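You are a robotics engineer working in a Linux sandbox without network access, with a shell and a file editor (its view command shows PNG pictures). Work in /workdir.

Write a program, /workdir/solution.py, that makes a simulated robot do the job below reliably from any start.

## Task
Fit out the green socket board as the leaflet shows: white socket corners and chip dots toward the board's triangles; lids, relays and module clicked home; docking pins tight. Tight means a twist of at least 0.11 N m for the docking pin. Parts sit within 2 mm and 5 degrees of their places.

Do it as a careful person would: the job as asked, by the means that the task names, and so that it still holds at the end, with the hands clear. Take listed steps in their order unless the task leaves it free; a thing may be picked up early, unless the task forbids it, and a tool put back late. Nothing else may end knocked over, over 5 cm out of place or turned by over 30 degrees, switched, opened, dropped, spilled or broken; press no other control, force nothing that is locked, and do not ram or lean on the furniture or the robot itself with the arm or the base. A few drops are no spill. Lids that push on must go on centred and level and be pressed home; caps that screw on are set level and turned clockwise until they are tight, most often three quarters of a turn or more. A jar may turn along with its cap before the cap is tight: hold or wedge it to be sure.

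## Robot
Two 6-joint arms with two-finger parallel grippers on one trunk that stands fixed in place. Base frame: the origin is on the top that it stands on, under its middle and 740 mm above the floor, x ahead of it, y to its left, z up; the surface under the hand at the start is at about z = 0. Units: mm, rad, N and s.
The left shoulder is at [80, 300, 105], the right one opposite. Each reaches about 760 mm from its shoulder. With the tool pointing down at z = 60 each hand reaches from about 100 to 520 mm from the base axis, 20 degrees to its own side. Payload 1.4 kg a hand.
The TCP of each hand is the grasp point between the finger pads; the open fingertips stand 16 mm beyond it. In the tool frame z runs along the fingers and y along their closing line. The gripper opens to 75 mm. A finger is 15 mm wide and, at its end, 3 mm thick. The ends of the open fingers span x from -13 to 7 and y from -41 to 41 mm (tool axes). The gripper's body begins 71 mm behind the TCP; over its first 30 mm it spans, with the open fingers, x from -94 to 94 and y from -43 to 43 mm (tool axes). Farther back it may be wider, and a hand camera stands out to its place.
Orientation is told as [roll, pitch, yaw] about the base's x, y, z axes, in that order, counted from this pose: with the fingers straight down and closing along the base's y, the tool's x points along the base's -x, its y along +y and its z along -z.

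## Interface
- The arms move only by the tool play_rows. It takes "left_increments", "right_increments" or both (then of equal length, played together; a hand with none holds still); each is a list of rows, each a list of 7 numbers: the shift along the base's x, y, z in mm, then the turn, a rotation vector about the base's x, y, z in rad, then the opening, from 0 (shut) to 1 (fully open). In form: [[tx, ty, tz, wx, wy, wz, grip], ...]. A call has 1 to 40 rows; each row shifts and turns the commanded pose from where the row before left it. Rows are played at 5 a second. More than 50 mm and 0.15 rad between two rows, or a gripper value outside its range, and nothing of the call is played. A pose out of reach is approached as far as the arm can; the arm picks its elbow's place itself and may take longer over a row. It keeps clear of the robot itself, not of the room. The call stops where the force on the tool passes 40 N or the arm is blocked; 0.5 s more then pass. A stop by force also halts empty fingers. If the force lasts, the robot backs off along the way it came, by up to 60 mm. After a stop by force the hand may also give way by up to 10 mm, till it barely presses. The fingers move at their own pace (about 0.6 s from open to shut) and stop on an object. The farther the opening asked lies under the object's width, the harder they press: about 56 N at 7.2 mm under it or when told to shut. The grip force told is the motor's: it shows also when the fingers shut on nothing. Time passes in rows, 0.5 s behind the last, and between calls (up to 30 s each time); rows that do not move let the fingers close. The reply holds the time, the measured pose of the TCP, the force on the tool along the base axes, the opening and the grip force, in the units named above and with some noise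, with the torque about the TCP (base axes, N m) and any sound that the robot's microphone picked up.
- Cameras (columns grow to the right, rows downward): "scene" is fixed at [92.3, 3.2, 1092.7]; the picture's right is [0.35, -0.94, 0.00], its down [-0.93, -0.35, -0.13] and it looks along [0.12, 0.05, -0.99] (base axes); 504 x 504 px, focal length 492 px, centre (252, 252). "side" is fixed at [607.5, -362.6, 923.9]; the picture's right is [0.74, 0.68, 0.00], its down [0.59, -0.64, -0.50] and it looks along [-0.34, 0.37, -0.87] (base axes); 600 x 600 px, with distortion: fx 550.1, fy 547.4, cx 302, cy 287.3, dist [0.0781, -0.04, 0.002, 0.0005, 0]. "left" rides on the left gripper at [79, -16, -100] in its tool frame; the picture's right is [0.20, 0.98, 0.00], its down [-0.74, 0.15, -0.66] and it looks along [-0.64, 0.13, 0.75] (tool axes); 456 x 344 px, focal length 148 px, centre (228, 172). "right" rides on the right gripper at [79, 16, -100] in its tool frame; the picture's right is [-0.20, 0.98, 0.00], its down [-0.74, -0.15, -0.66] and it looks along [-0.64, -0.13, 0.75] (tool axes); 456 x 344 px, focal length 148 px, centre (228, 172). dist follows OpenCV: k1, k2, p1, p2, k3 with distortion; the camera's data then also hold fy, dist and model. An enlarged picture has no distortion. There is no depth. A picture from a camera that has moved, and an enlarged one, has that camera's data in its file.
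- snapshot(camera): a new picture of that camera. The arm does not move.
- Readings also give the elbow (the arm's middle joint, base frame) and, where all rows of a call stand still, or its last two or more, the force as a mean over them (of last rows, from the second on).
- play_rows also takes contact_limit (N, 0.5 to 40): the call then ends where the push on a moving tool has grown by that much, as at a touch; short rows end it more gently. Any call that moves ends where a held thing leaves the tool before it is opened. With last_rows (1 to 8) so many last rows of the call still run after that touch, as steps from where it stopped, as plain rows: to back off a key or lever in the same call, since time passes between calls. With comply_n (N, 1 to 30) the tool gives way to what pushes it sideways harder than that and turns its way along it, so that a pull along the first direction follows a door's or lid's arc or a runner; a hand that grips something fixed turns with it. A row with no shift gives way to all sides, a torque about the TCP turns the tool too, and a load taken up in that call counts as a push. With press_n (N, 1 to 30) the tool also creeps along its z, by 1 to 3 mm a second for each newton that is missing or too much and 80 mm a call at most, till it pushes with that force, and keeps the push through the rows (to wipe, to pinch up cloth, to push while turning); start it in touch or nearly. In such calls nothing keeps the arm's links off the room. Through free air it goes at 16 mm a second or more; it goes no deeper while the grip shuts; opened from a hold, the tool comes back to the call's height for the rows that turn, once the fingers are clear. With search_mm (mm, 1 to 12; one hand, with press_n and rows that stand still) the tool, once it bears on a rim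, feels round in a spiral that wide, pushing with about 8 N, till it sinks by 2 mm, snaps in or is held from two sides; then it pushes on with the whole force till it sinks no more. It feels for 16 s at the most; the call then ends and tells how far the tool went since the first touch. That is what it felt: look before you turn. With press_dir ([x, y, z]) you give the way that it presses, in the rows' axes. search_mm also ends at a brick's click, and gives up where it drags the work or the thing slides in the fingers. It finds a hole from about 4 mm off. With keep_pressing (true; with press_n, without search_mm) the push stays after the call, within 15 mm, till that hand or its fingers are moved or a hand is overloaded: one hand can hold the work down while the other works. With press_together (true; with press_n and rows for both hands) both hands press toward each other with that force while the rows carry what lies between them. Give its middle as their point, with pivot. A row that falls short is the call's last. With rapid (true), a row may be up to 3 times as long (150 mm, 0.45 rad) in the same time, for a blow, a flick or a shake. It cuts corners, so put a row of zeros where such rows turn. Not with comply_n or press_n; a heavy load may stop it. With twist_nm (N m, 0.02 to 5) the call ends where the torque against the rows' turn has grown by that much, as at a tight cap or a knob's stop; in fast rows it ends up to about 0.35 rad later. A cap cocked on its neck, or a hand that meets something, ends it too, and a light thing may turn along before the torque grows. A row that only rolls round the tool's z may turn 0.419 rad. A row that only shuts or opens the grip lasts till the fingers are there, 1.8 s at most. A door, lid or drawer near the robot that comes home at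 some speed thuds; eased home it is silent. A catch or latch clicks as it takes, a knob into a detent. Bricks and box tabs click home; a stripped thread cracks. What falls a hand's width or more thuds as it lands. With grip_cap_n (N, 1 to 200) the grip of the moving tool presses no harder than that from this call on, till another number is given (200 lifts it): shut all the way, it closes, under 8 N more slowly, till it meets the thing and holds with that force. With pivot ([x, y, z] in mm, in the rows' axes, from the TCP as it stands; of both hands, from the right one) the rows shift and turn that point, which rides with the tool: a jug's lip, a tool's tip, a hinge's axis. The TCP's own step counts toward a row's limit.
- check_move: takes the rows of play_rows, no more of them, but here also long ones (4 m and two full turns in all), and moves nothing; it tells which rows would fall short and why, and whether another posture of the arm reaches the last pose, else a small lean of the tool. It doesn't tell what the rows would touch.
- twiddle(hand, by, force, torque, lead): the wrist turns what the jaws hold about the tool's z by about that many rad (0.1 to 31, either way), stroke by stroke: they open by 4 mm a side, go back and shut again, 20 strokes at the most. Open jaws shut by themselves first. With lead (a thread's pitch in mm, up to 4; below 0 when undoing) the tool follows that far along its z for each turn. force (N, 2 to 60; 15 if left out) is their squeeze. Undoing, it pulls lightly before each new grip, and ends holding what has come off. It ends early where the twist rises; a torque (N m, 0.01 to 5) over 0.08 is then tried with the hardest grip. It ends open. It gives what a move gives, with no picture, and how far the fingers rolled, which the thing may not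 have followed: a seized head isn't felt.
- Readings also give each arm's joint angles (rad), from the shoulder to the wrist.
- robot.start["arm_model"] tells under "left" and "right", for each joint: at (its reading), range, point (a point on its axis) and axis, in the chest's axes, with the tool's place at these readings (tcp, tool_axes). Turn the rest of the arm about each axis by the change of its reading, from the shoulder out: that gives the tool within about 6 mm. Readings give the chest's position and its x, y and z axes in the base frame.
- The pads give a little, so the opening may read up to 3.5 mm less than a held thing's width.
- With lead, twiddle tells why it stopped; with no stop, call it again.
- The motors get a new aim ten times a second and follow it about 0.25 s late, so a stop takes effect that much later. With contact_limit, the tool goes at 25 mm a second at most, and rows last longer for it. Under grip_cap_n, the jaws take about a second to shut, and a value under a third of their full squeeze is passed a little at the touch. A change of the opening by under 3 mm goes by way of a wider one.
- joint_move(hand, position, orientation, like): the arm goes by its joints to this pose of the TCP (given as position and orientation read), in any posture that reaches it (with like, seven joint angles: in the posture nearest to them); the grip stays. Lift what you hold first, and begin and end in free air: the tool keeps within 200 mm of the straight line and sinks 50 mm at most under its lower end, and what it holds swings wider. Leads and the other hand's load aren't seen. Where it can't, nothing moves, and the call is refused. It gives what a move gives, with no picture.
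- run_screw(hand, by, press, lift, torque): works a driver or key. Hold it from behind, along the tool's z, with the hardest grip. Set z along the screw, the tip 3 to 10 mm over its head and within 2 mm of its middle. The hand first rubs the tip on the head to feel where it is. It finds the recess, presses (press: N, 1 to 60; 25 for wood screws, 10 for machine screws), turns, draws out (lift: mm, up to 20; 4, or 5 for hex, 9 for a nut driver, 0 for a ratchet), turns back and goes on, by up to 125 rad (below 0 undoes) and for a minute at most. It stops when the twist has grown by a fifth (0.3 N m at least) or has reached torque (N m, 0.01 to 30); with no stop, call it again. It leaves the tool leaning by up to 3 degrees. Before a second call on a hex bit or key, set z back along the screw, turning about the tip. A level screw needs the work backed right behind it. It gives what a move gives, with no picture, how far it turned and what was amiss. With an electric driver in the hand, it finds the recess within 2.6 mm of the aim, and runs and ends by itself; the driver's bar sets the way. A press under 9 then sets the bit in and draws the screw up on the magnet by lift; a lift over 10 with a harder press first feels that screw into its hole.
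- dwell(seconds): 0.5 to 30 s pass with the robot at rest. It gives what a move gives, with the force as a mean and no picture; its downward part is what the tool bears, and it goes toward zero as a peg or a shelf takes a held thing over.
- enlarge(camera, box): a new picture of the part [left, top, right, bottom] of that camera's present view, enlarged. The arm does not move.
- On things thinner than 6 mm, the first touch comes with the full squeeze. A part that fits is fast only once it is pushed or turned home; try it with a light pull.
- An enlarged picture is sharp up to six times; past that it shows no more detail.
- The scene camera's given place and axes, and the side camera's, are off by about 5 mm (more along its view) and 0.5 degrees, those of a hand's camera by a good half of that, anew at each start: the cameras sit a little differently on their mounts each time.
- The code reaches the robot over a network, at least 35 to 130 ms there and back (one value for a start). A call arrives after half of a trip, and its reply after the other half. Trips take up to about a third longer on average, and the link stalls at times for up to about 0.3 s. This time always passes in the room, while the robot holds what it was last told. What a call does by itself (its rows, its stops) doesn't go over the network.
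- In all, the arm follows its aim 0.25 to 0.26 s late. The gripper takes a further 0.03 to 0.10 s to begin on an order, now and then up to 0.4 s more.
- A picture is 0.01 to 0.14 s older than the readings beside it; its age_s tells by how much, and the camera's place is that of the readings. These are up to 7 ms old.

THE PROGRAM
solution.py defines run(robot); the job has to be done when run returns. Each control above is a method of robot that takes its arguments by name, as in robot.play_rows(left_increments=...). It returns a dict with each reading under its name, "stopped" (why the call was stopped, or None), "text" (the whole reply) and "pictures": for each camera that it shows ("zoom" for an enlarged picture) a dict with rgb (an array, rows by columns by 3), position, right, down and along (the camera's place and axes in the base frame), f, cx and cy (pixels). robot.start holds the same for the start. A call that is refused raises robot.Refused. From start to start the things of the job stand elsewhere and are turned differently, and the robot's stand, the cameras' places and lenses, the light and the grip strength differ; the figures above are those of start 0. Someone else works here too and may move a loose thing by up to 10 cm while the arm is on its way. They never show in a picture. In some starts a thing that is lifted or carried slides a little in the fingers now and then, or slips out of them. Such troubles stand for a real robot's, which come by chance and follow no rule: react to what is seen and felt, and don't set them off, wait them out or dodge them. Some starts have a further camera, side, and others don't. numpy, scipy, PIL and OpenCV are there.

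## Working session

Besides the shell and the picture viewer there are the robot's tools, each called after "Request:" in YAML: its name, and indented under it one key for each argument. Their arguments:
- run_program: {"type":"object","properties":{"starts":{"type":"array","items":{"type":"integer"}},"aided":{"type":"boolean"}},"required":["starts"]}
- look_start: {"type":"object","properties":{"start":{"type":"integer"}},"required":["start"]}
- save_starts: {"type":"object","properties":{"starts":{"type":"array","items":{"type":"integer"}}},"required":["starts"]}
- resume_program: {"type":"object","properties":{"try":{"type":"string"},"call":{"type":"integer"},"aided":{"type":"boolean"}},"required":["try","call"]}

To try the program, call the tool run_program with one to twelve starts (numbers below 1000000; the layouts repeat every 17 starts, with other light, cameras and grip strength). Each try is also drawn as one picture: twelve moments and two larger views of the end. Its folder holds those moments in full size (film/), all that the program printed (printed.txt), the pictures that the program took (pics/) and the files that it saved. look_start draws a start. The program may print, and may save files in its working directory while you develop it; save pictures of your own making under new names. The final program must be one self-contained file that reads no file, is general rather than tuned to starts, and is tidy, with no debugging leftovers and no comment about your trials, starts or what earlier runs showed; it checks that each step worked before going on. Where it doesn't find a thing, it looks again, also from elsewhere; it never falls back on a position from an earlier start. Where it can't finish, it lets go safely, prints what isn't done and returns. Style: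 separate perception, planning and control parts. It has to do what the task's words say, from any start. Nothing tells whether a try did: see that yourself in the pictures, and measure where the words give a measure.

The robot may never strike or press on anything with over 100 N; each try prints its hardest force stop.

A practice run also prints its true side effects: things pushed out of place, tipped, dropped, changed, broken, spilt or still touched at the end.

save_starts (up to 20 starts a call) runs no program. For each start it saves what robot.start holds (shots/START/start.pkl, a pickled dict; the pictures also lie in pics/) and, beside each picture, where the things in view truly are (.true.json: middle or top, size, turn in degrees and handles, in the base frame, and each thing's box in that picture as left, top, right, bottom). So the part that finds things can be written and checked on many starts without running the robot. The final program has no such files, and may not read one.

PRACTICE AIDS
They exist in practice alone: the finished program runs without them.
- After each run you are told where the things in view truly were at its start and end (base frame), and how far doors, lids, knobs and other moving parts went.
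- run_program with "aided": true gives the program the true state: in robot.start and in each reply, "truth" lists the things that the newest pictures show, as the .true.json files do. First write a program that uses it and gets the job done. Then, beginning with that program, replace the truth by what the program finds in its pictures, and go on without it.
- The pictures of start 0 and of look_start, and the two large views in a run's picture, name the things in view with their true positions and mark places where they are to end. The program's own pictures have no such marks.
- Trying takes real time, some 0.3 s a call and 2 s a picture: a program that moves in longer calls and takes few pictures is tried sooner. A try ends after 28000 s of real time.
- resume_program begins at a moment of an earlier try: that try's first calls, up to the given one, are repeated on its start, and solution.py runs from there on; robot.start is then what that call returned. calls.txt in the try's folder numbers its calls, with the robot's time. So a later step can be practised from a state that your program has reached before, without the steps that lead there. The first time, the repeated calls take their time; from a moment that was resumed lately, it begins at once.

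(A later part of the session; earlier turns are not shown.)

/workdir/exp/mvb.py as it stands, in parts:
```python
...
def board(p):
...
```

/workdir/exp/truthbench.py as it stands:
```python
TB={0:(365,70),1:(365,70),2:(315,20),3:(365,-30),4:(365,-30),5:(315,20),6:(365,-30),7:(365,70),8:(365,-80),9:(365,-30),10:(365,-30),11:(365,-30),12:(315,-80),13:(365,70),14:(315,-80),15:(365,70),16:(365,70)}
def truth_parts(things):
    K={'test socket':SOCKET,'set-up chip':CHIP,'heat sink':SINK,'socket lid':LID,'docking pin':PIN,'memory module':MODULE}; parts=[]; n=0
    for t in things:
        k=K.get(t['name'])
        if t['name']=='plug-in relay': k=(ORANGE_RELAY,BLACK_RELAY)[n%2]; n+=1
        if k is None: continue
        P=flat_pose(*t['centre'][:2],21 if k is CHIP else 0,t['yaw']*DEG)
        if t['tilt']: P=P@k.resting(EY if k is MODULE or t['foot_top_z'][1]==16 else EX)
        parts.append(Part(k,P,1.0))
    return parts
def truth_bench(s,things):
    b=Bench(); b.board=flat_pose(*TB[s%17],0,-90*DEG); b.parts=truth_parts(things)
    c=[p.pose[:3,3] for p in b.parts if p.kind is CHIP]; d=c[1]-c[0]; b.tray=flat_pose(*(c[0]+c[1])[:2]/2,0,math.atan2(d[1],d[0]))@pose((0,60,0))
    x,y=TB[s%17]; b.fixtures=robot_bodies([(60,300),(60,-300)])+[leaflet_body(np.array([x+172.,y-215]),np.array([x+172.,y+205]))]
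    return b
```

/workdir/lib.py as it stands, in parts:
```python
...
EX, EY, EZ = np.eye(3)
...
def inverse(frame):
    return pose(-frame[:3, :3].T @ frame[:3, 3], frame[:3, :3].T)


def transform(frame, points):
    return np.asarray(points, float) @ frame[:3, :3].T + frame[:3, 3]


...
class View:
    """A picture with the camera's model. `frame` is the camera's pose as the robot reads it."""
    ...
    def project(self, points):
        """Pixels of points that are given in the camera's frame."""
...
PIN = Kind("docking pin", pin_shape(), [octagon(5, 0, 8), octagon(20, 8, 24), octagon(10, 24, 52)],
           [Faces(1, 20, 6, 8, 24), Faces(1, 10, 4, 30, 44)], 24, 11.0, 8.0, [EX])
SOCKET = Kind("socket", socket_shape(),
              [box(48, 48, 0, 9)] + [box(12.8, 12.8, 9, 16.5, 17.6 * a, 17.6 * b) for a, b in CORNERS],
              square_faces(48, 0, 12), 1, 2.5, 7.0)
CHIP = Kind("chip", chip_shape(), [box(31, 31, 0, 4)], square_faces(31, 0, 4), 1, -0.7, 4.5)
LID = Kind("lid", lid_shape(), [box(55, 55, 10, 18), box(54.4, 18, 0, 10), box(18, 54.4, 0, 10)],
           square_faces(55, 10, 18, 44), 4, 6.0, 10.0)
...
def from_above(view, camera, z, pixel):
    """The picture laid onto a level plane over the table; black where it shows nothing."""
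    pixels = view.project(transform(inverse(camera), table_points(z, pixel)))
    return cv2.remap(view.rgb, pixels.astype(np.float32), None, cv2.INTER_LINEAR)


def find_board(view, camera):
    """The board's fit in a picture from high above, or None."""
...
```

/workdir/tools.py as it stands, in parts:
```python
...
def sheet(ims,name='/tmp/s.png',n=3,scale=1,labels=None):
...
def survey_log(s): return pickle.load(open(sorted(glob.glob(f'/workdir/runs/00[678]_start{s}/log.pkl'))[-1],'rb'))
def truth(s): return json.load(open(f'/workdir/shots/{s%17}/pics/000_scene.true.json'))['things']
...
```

View /tmp/s.png

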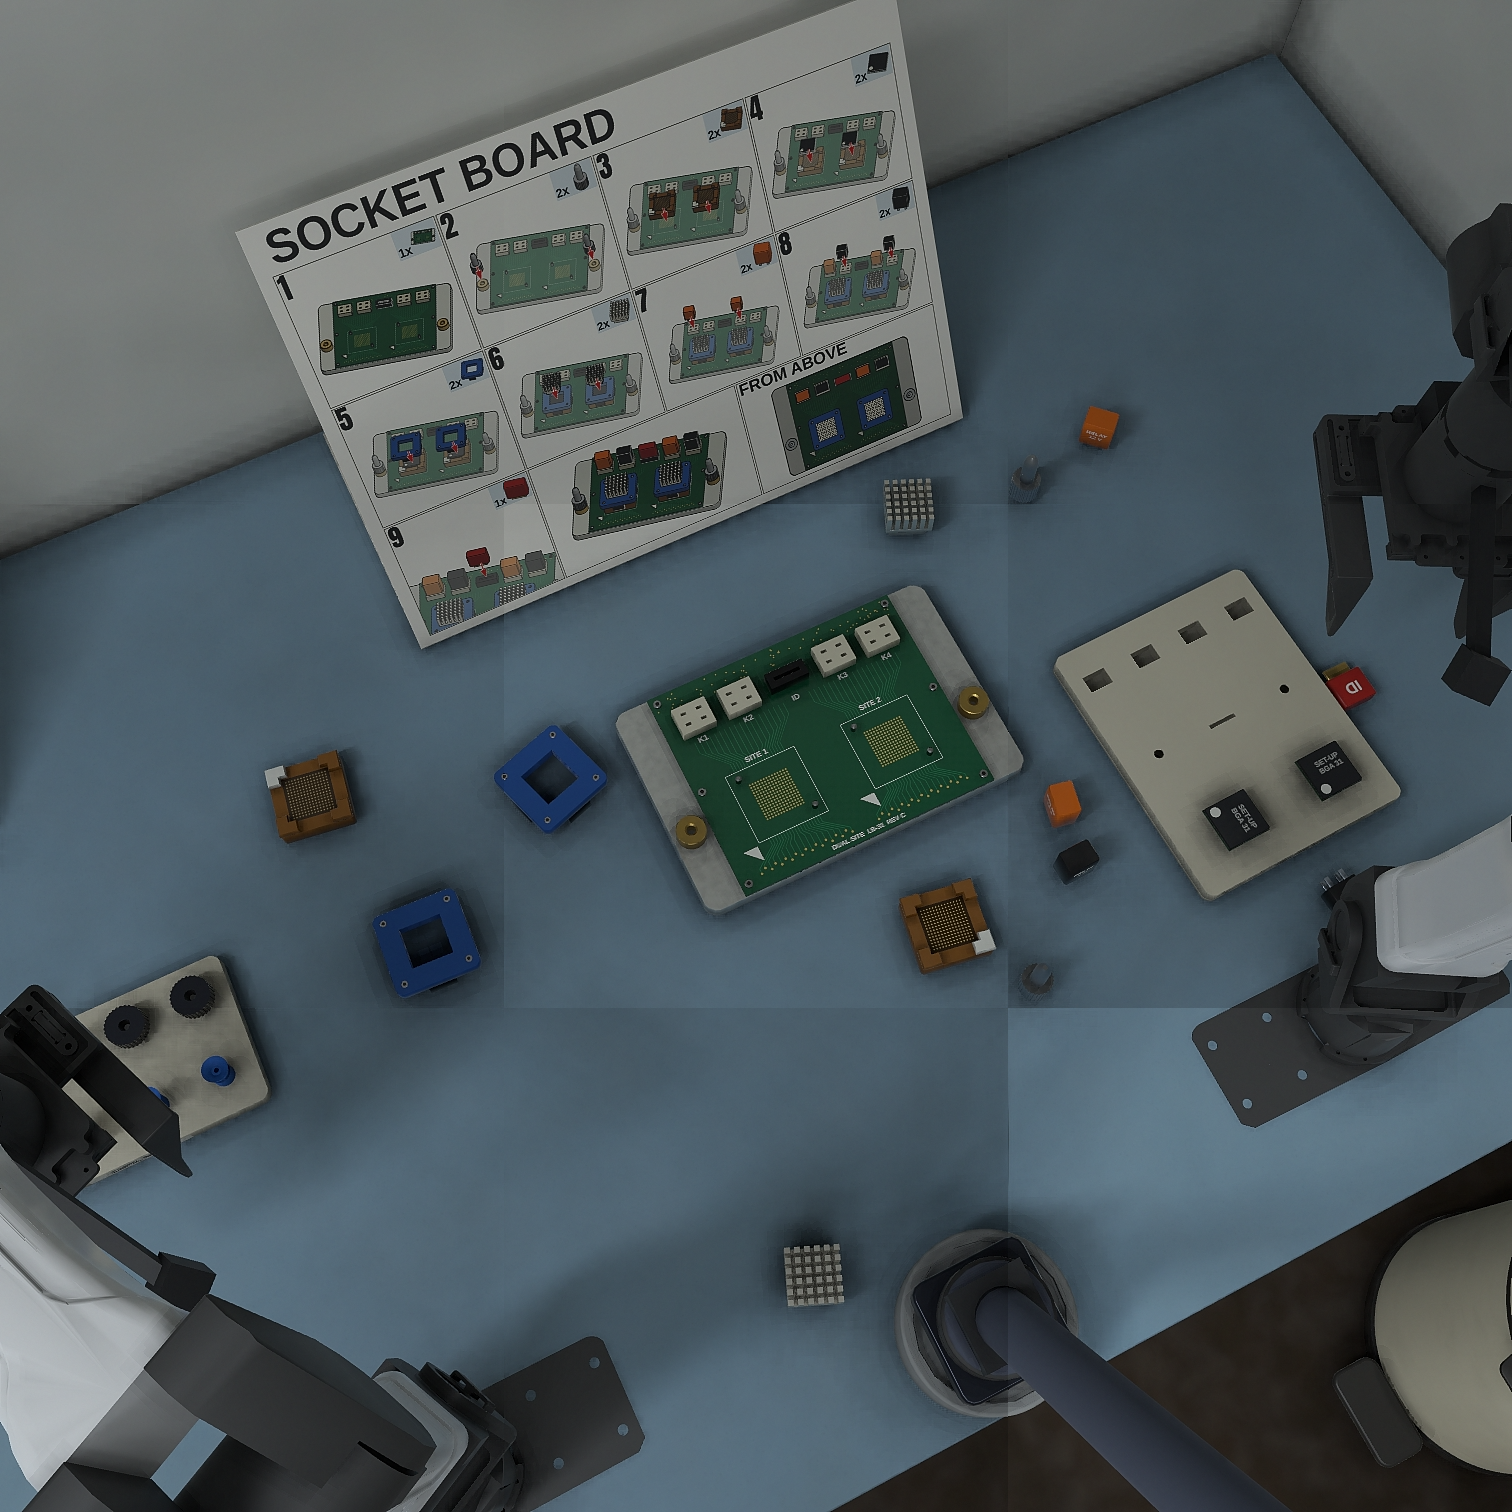

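```bash
cd /workdir && ./py - <<'EOF'
from tools import *
ims=[]
for s in range(17):
    v=View(survey_log(s)[1]['pic']); ims.append(np.ascontiguousarray(from_above(v,v.frame,0,2.5)[::-1,::-1]))
sheet(ims,n=4,labels=list(range(17)))
EOF
```

```text
(no output)
```

View /tmp/s.png

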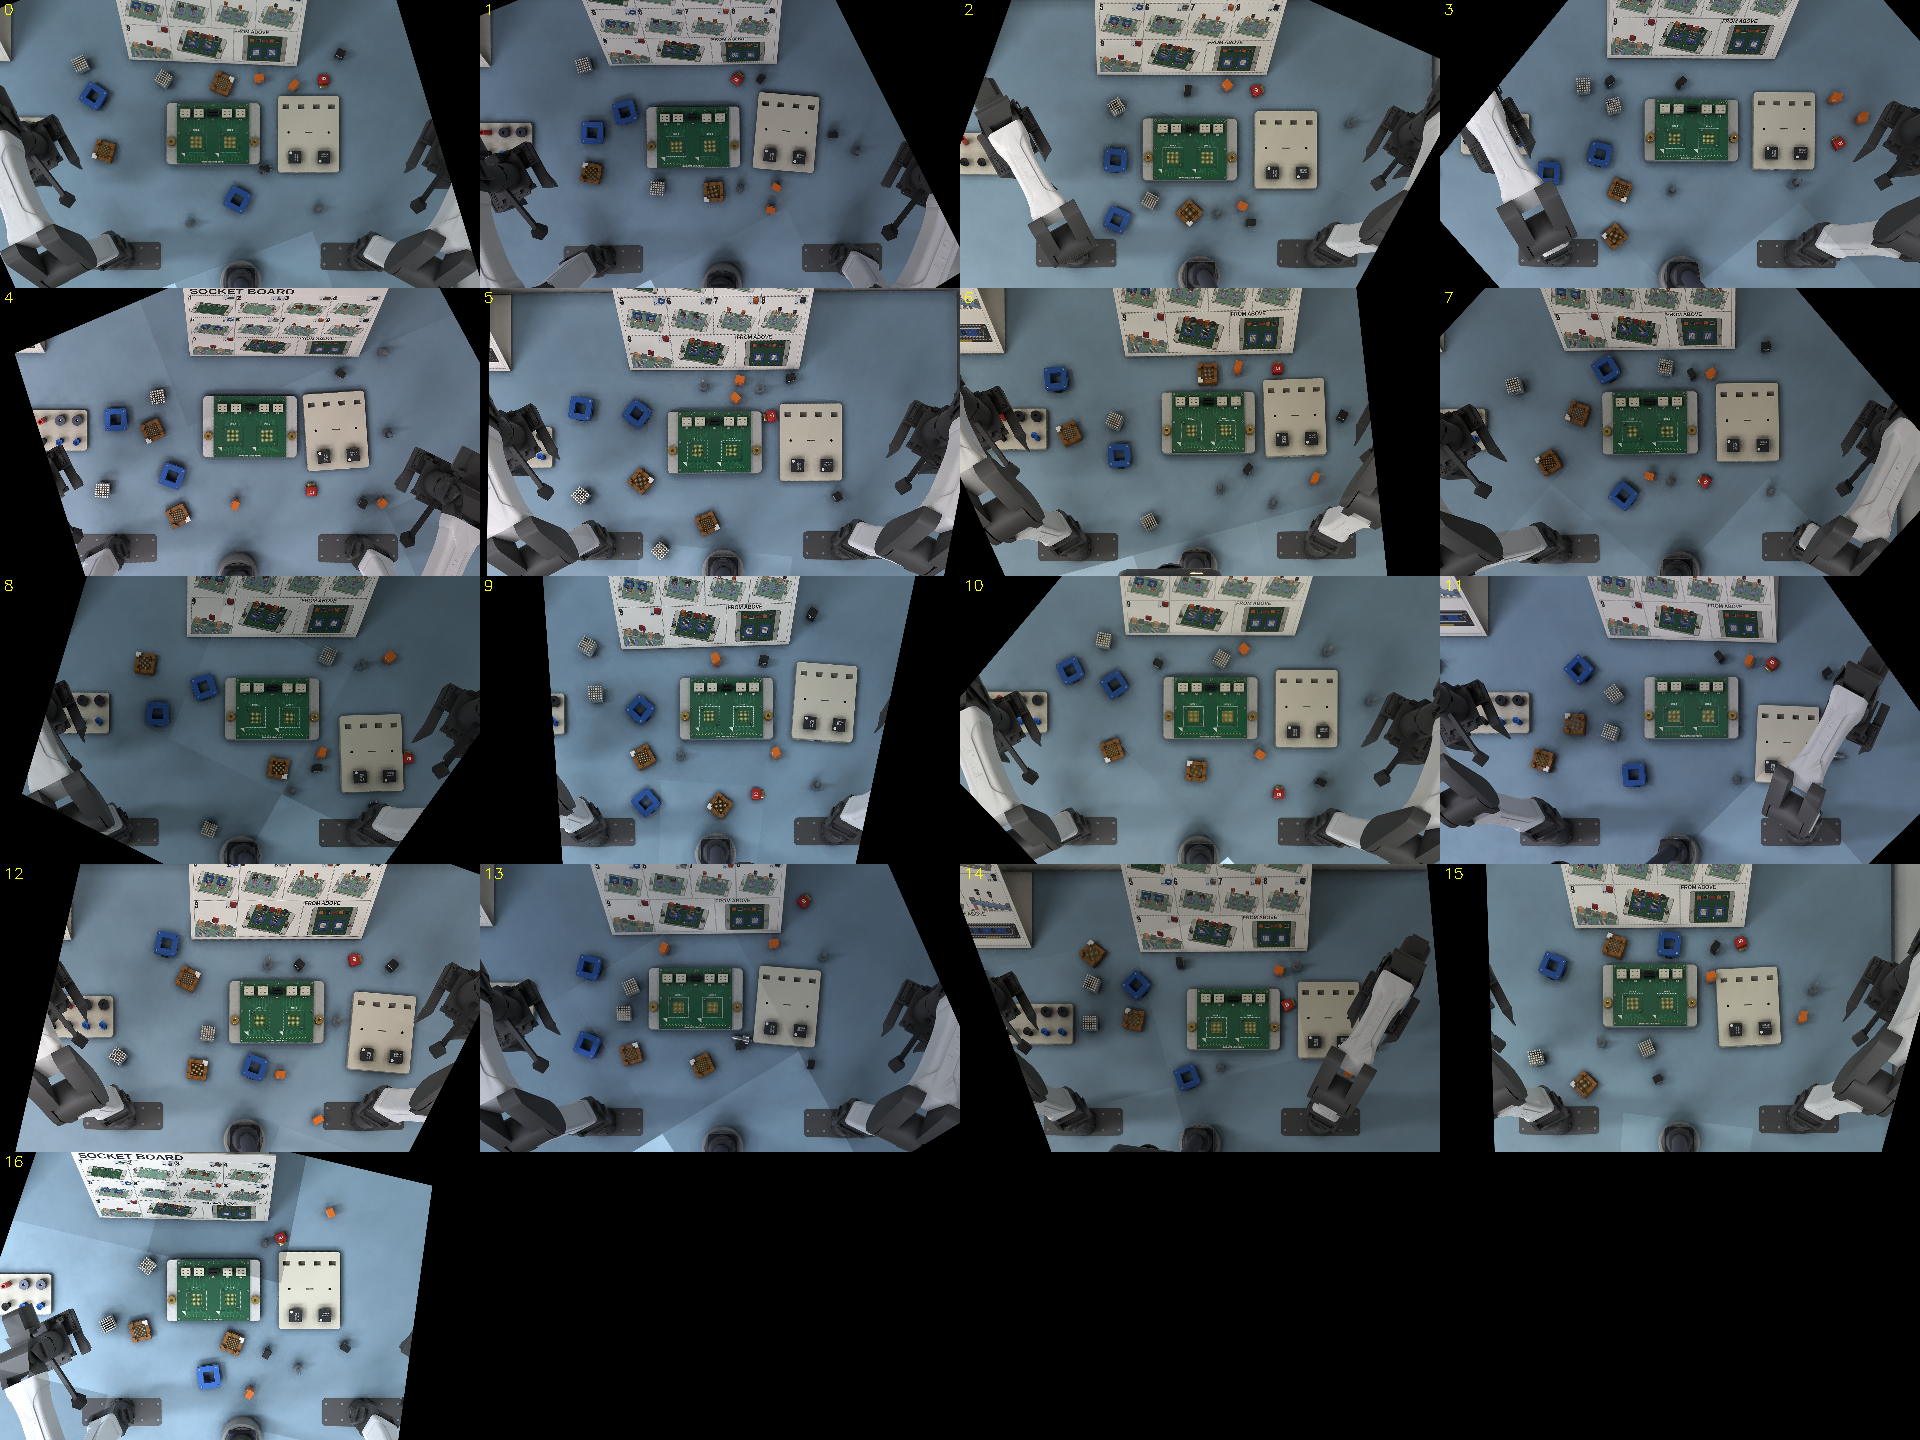

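```bash
cd /workdir && cat > exp/col.py <<'EOF'
from tools import *
exec(open('exp/truthbench.py').read())
def level(rgb,n=3):
    h=rgb.shape[0]//n; T=[[rgb[r*h:(r+1)*h,c*h:(c+1)*h].astype(np.float32)+1 for c in range(n)] for r in range(n)]
    for r in range(n):
        for c in range(n):
            if c: T[r][c]*=np.median(T[r][c-1][:,-1].sum(1)/T[r][c][:,0].sum(1))
            elif r: T[r][c]*=np.median(T[r-1][c][-1].sum(1)/T[r][c][0].sum(1))
    a=np.vstack([np.hstack(t) for t in T]); return np.clip(a*105/np.median(a),0,255).astype(np.uint8)
def scene(s,k=1):
    p=dict(survey_log(s)[k]['pic']); p['rgb']=level(p['rgb']); return View(p)
if __name__=='__main__':
  R={}; ims=[]
  for s in range(17):
    v=scene(s); T=truth_bench(s,truth(s)); f=find_board(v,v.frame); cam=T.board@inverse(f.pose)@v.frame
    def col(P,r=2):
        u=np.round(v.project(transform(inverse(cam),P))).astype(int); return np.median(v.rgb[u[1]-r:u[1]+r+1,u[0]-r:u[0]+r+1].reshape(-1,3),0)+1
    A=from_above(v,cam,0,4); mat=np.median(A[A.sum(2)>0],0)
    def add(n,c): R.setdefault(n,[]).append([math.log(c[0]/c[1]),math.log(c[2]/c[1]),math.log(c.sum()/mat.sum()),math.log(c[0]/c[1]*mat[1]/mat[0]),math.log(c[2]/c[1]*mat[1]/mat[2])])
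    add('mat',mat); add('plate',col(transform(T.board,[-103,30,14]))); add('pcb',col(transform(T.board,[0,0,17]))); add('tray',col(transform(T.tray,[0,35,11]))); add('base',col(transform(T.board,[35,48,26]),1)); add('bush',col(transform(T.board,[110,-22,23]),1))
    for p in T.parts:
        o={SOCKET:[20,0,12],LID:[20,0,18],CHIP:[-11,0,4]}.get(p.kind); P=transform(p.pose,o) if o else p.middle+EZ*(3 if not p.upright else 8)
        try: add(p.kind.name,col(P,1 if o else 4))
        except Exception: pass
        if p.kind is PIN:
            u=np.round(v.project(transform(inverse(cam),p.middle))).astype(int); ims.append(cv2.resize(v.rgb[u[1]-45:u[1]+45,u[0]-45:u[0]+45],(200,200),interpolation=cv2.INTER_CUBIC))
  for n,a in R.items():
    a=np.array(a); print('%-13s'%n,' | '.join(' '.join('%5.2f'%x for x in np.nanpercentile(a[:,k],[0,10,50,90,100])) for k in range(5)))
  sheet(ims,n=9)
EOF
./py exp/col.py
```

```text
mat           -0.22 -0.21 -0.18 -0.16 -0.14 |  0.06  0.08  0.12  0.15  0.16 |  0.00  0.00  0.00  0.00  0.00 |  0.00  0.00  0.00  0.00  0.00 | -0.00 -0.00  0.00  0.00  0.00
plate         -0.04 -0.03  0.00  0.02  0.04 | -0.08 -0.07 -0.03  0.01  0.01 |  0.21  0.22  0.27  0.30  0.37 |  0.16  0.17  0.18  0.18  0.19 | -0.16 -0.15 -0.14 -0.12 -0.11
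pcb           -0.83 -0.81 -0.69 -0.61 -0.59 | -0.41 -0.35 -0.31 -0.25 -0.23 | -0.79 -0.74 -0.69 -0.64 -0.62 | -0.66 -0.60 -0.51 -0.44 -0.42 | -0.48 -0.44 -0.42 -0.40 -0.37
tray          -0.01  0.00  0.04  0.05  0.06 | -0.14 -0.13 -0.09 -0.05 -0.04 |  0.30  0.31  0.35  0.38  0.40 |  0.20  0.20  0.21  0.22  0.22 | -0.21 -0.21 -0.20 -0.19 -0.18
base          -0.01 -0.00  0.03  0.04  0.06 | -0.15 -0.14 -0.10 -0.06 -0.05 |  0.27  0.33  0.36  0.38  0.40 |  0.19  0.19  0.20  0.21  0.22 | -0.23 -0.23 -0.21 -0.20 -0.18
bush           0.14  0.16  0.20  0.23  0.24 | -0.70 -0.69 -0.64 -0.60 -0.59 | -0.41 -0.33 -0.26 -0.20 -0.17 |  0.35  0.37  0.38  0.39  0.39 | -0.80 -0.77 -0.76 -0.73 -0.71
socket         0.01  0.37  0.41  0.45  0.46 | -0.85 -0.75 -0.68 -0.48  0.00 | -0.62 -0.50 -0.42 -0.30  0.31 |  0.18  0.56  0.59  0.61  0.62 | -0.91 -0.85 -0.78 -0.63 -0.09
chip          -0.10 -0.06 -0.03  0.00  0.05 |  0.00  0.00  0.06  0.12  0.13 | -1.19 -1.11 -1.03 -0.97  0.51 |  0.12  0.13  0.16  0.18  0.21 | -0.10 -0.07 -0.05 -0.03 -0.01
heat sink     -0.03 -0.02  0.03  0.06  0.09 | -0.17 -0.14 -0.08 -0.02  0.01 | -1.02 -0.76 -0.38 -0.21  0.05 |  0.17  0.18  0.20  0.22  0.23 | -0.27 -0.23 -0.20 -0.16 -0.11
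lid           -0.68 -0.64 -0.60 -0.57 -0.09 |  0.04  0.57  0.61  0.66  0.67 | -0.91 -0.47 -0.37 -0.24 -0.17 | -0.46 -0.45 -0.42 -0.37  0.11 | -0.08  0.48  0.50  0.52  0.53
docking pin   -0.23 -0.20 -0.14 -0.05 -0.03 |  0.03  0.05  0.10  0.15  0.17 | -0.41 -0.37 -0.31 -0.26  0.28 | -0.02 -0.00  0.03  0.11  0.17 | -0.10 -0.06  0.00  0.03  0.03
orange relay   0.00  0.65  0.69  0.72  0.75 | -1.22 -1.15 -1.01 -0.87  0.05 | -0.32 -0.23 -0.13 -0.07  0.49 |  0.18  0.83  0.87  0.90  0.91 | -1.31 -1.24 -1.12 -1.01 -0.11
black relay   -0.06 -0.03  0.00  0.03  0.06 | -0.05 -0.03  0.03  0.06  0.13 | -1.34 -1.29 -1.18 -1.05  0.40 |  0.14  0.16  0.18  0.20  0.21 | -0.13 -0.12 -0.10 -0.06 -0.04
module         0.64  1.26  1.33  1.40  1.41 | -0.15 -0.12 -0.08  0.00  0.02 | -0.56 -0.55 -0.46 -0.42 -0.35 |  0.85  1.43  1.50  1.58  1.61 | -0.22 -0.21 -0.19 -0.16 -0.12
```

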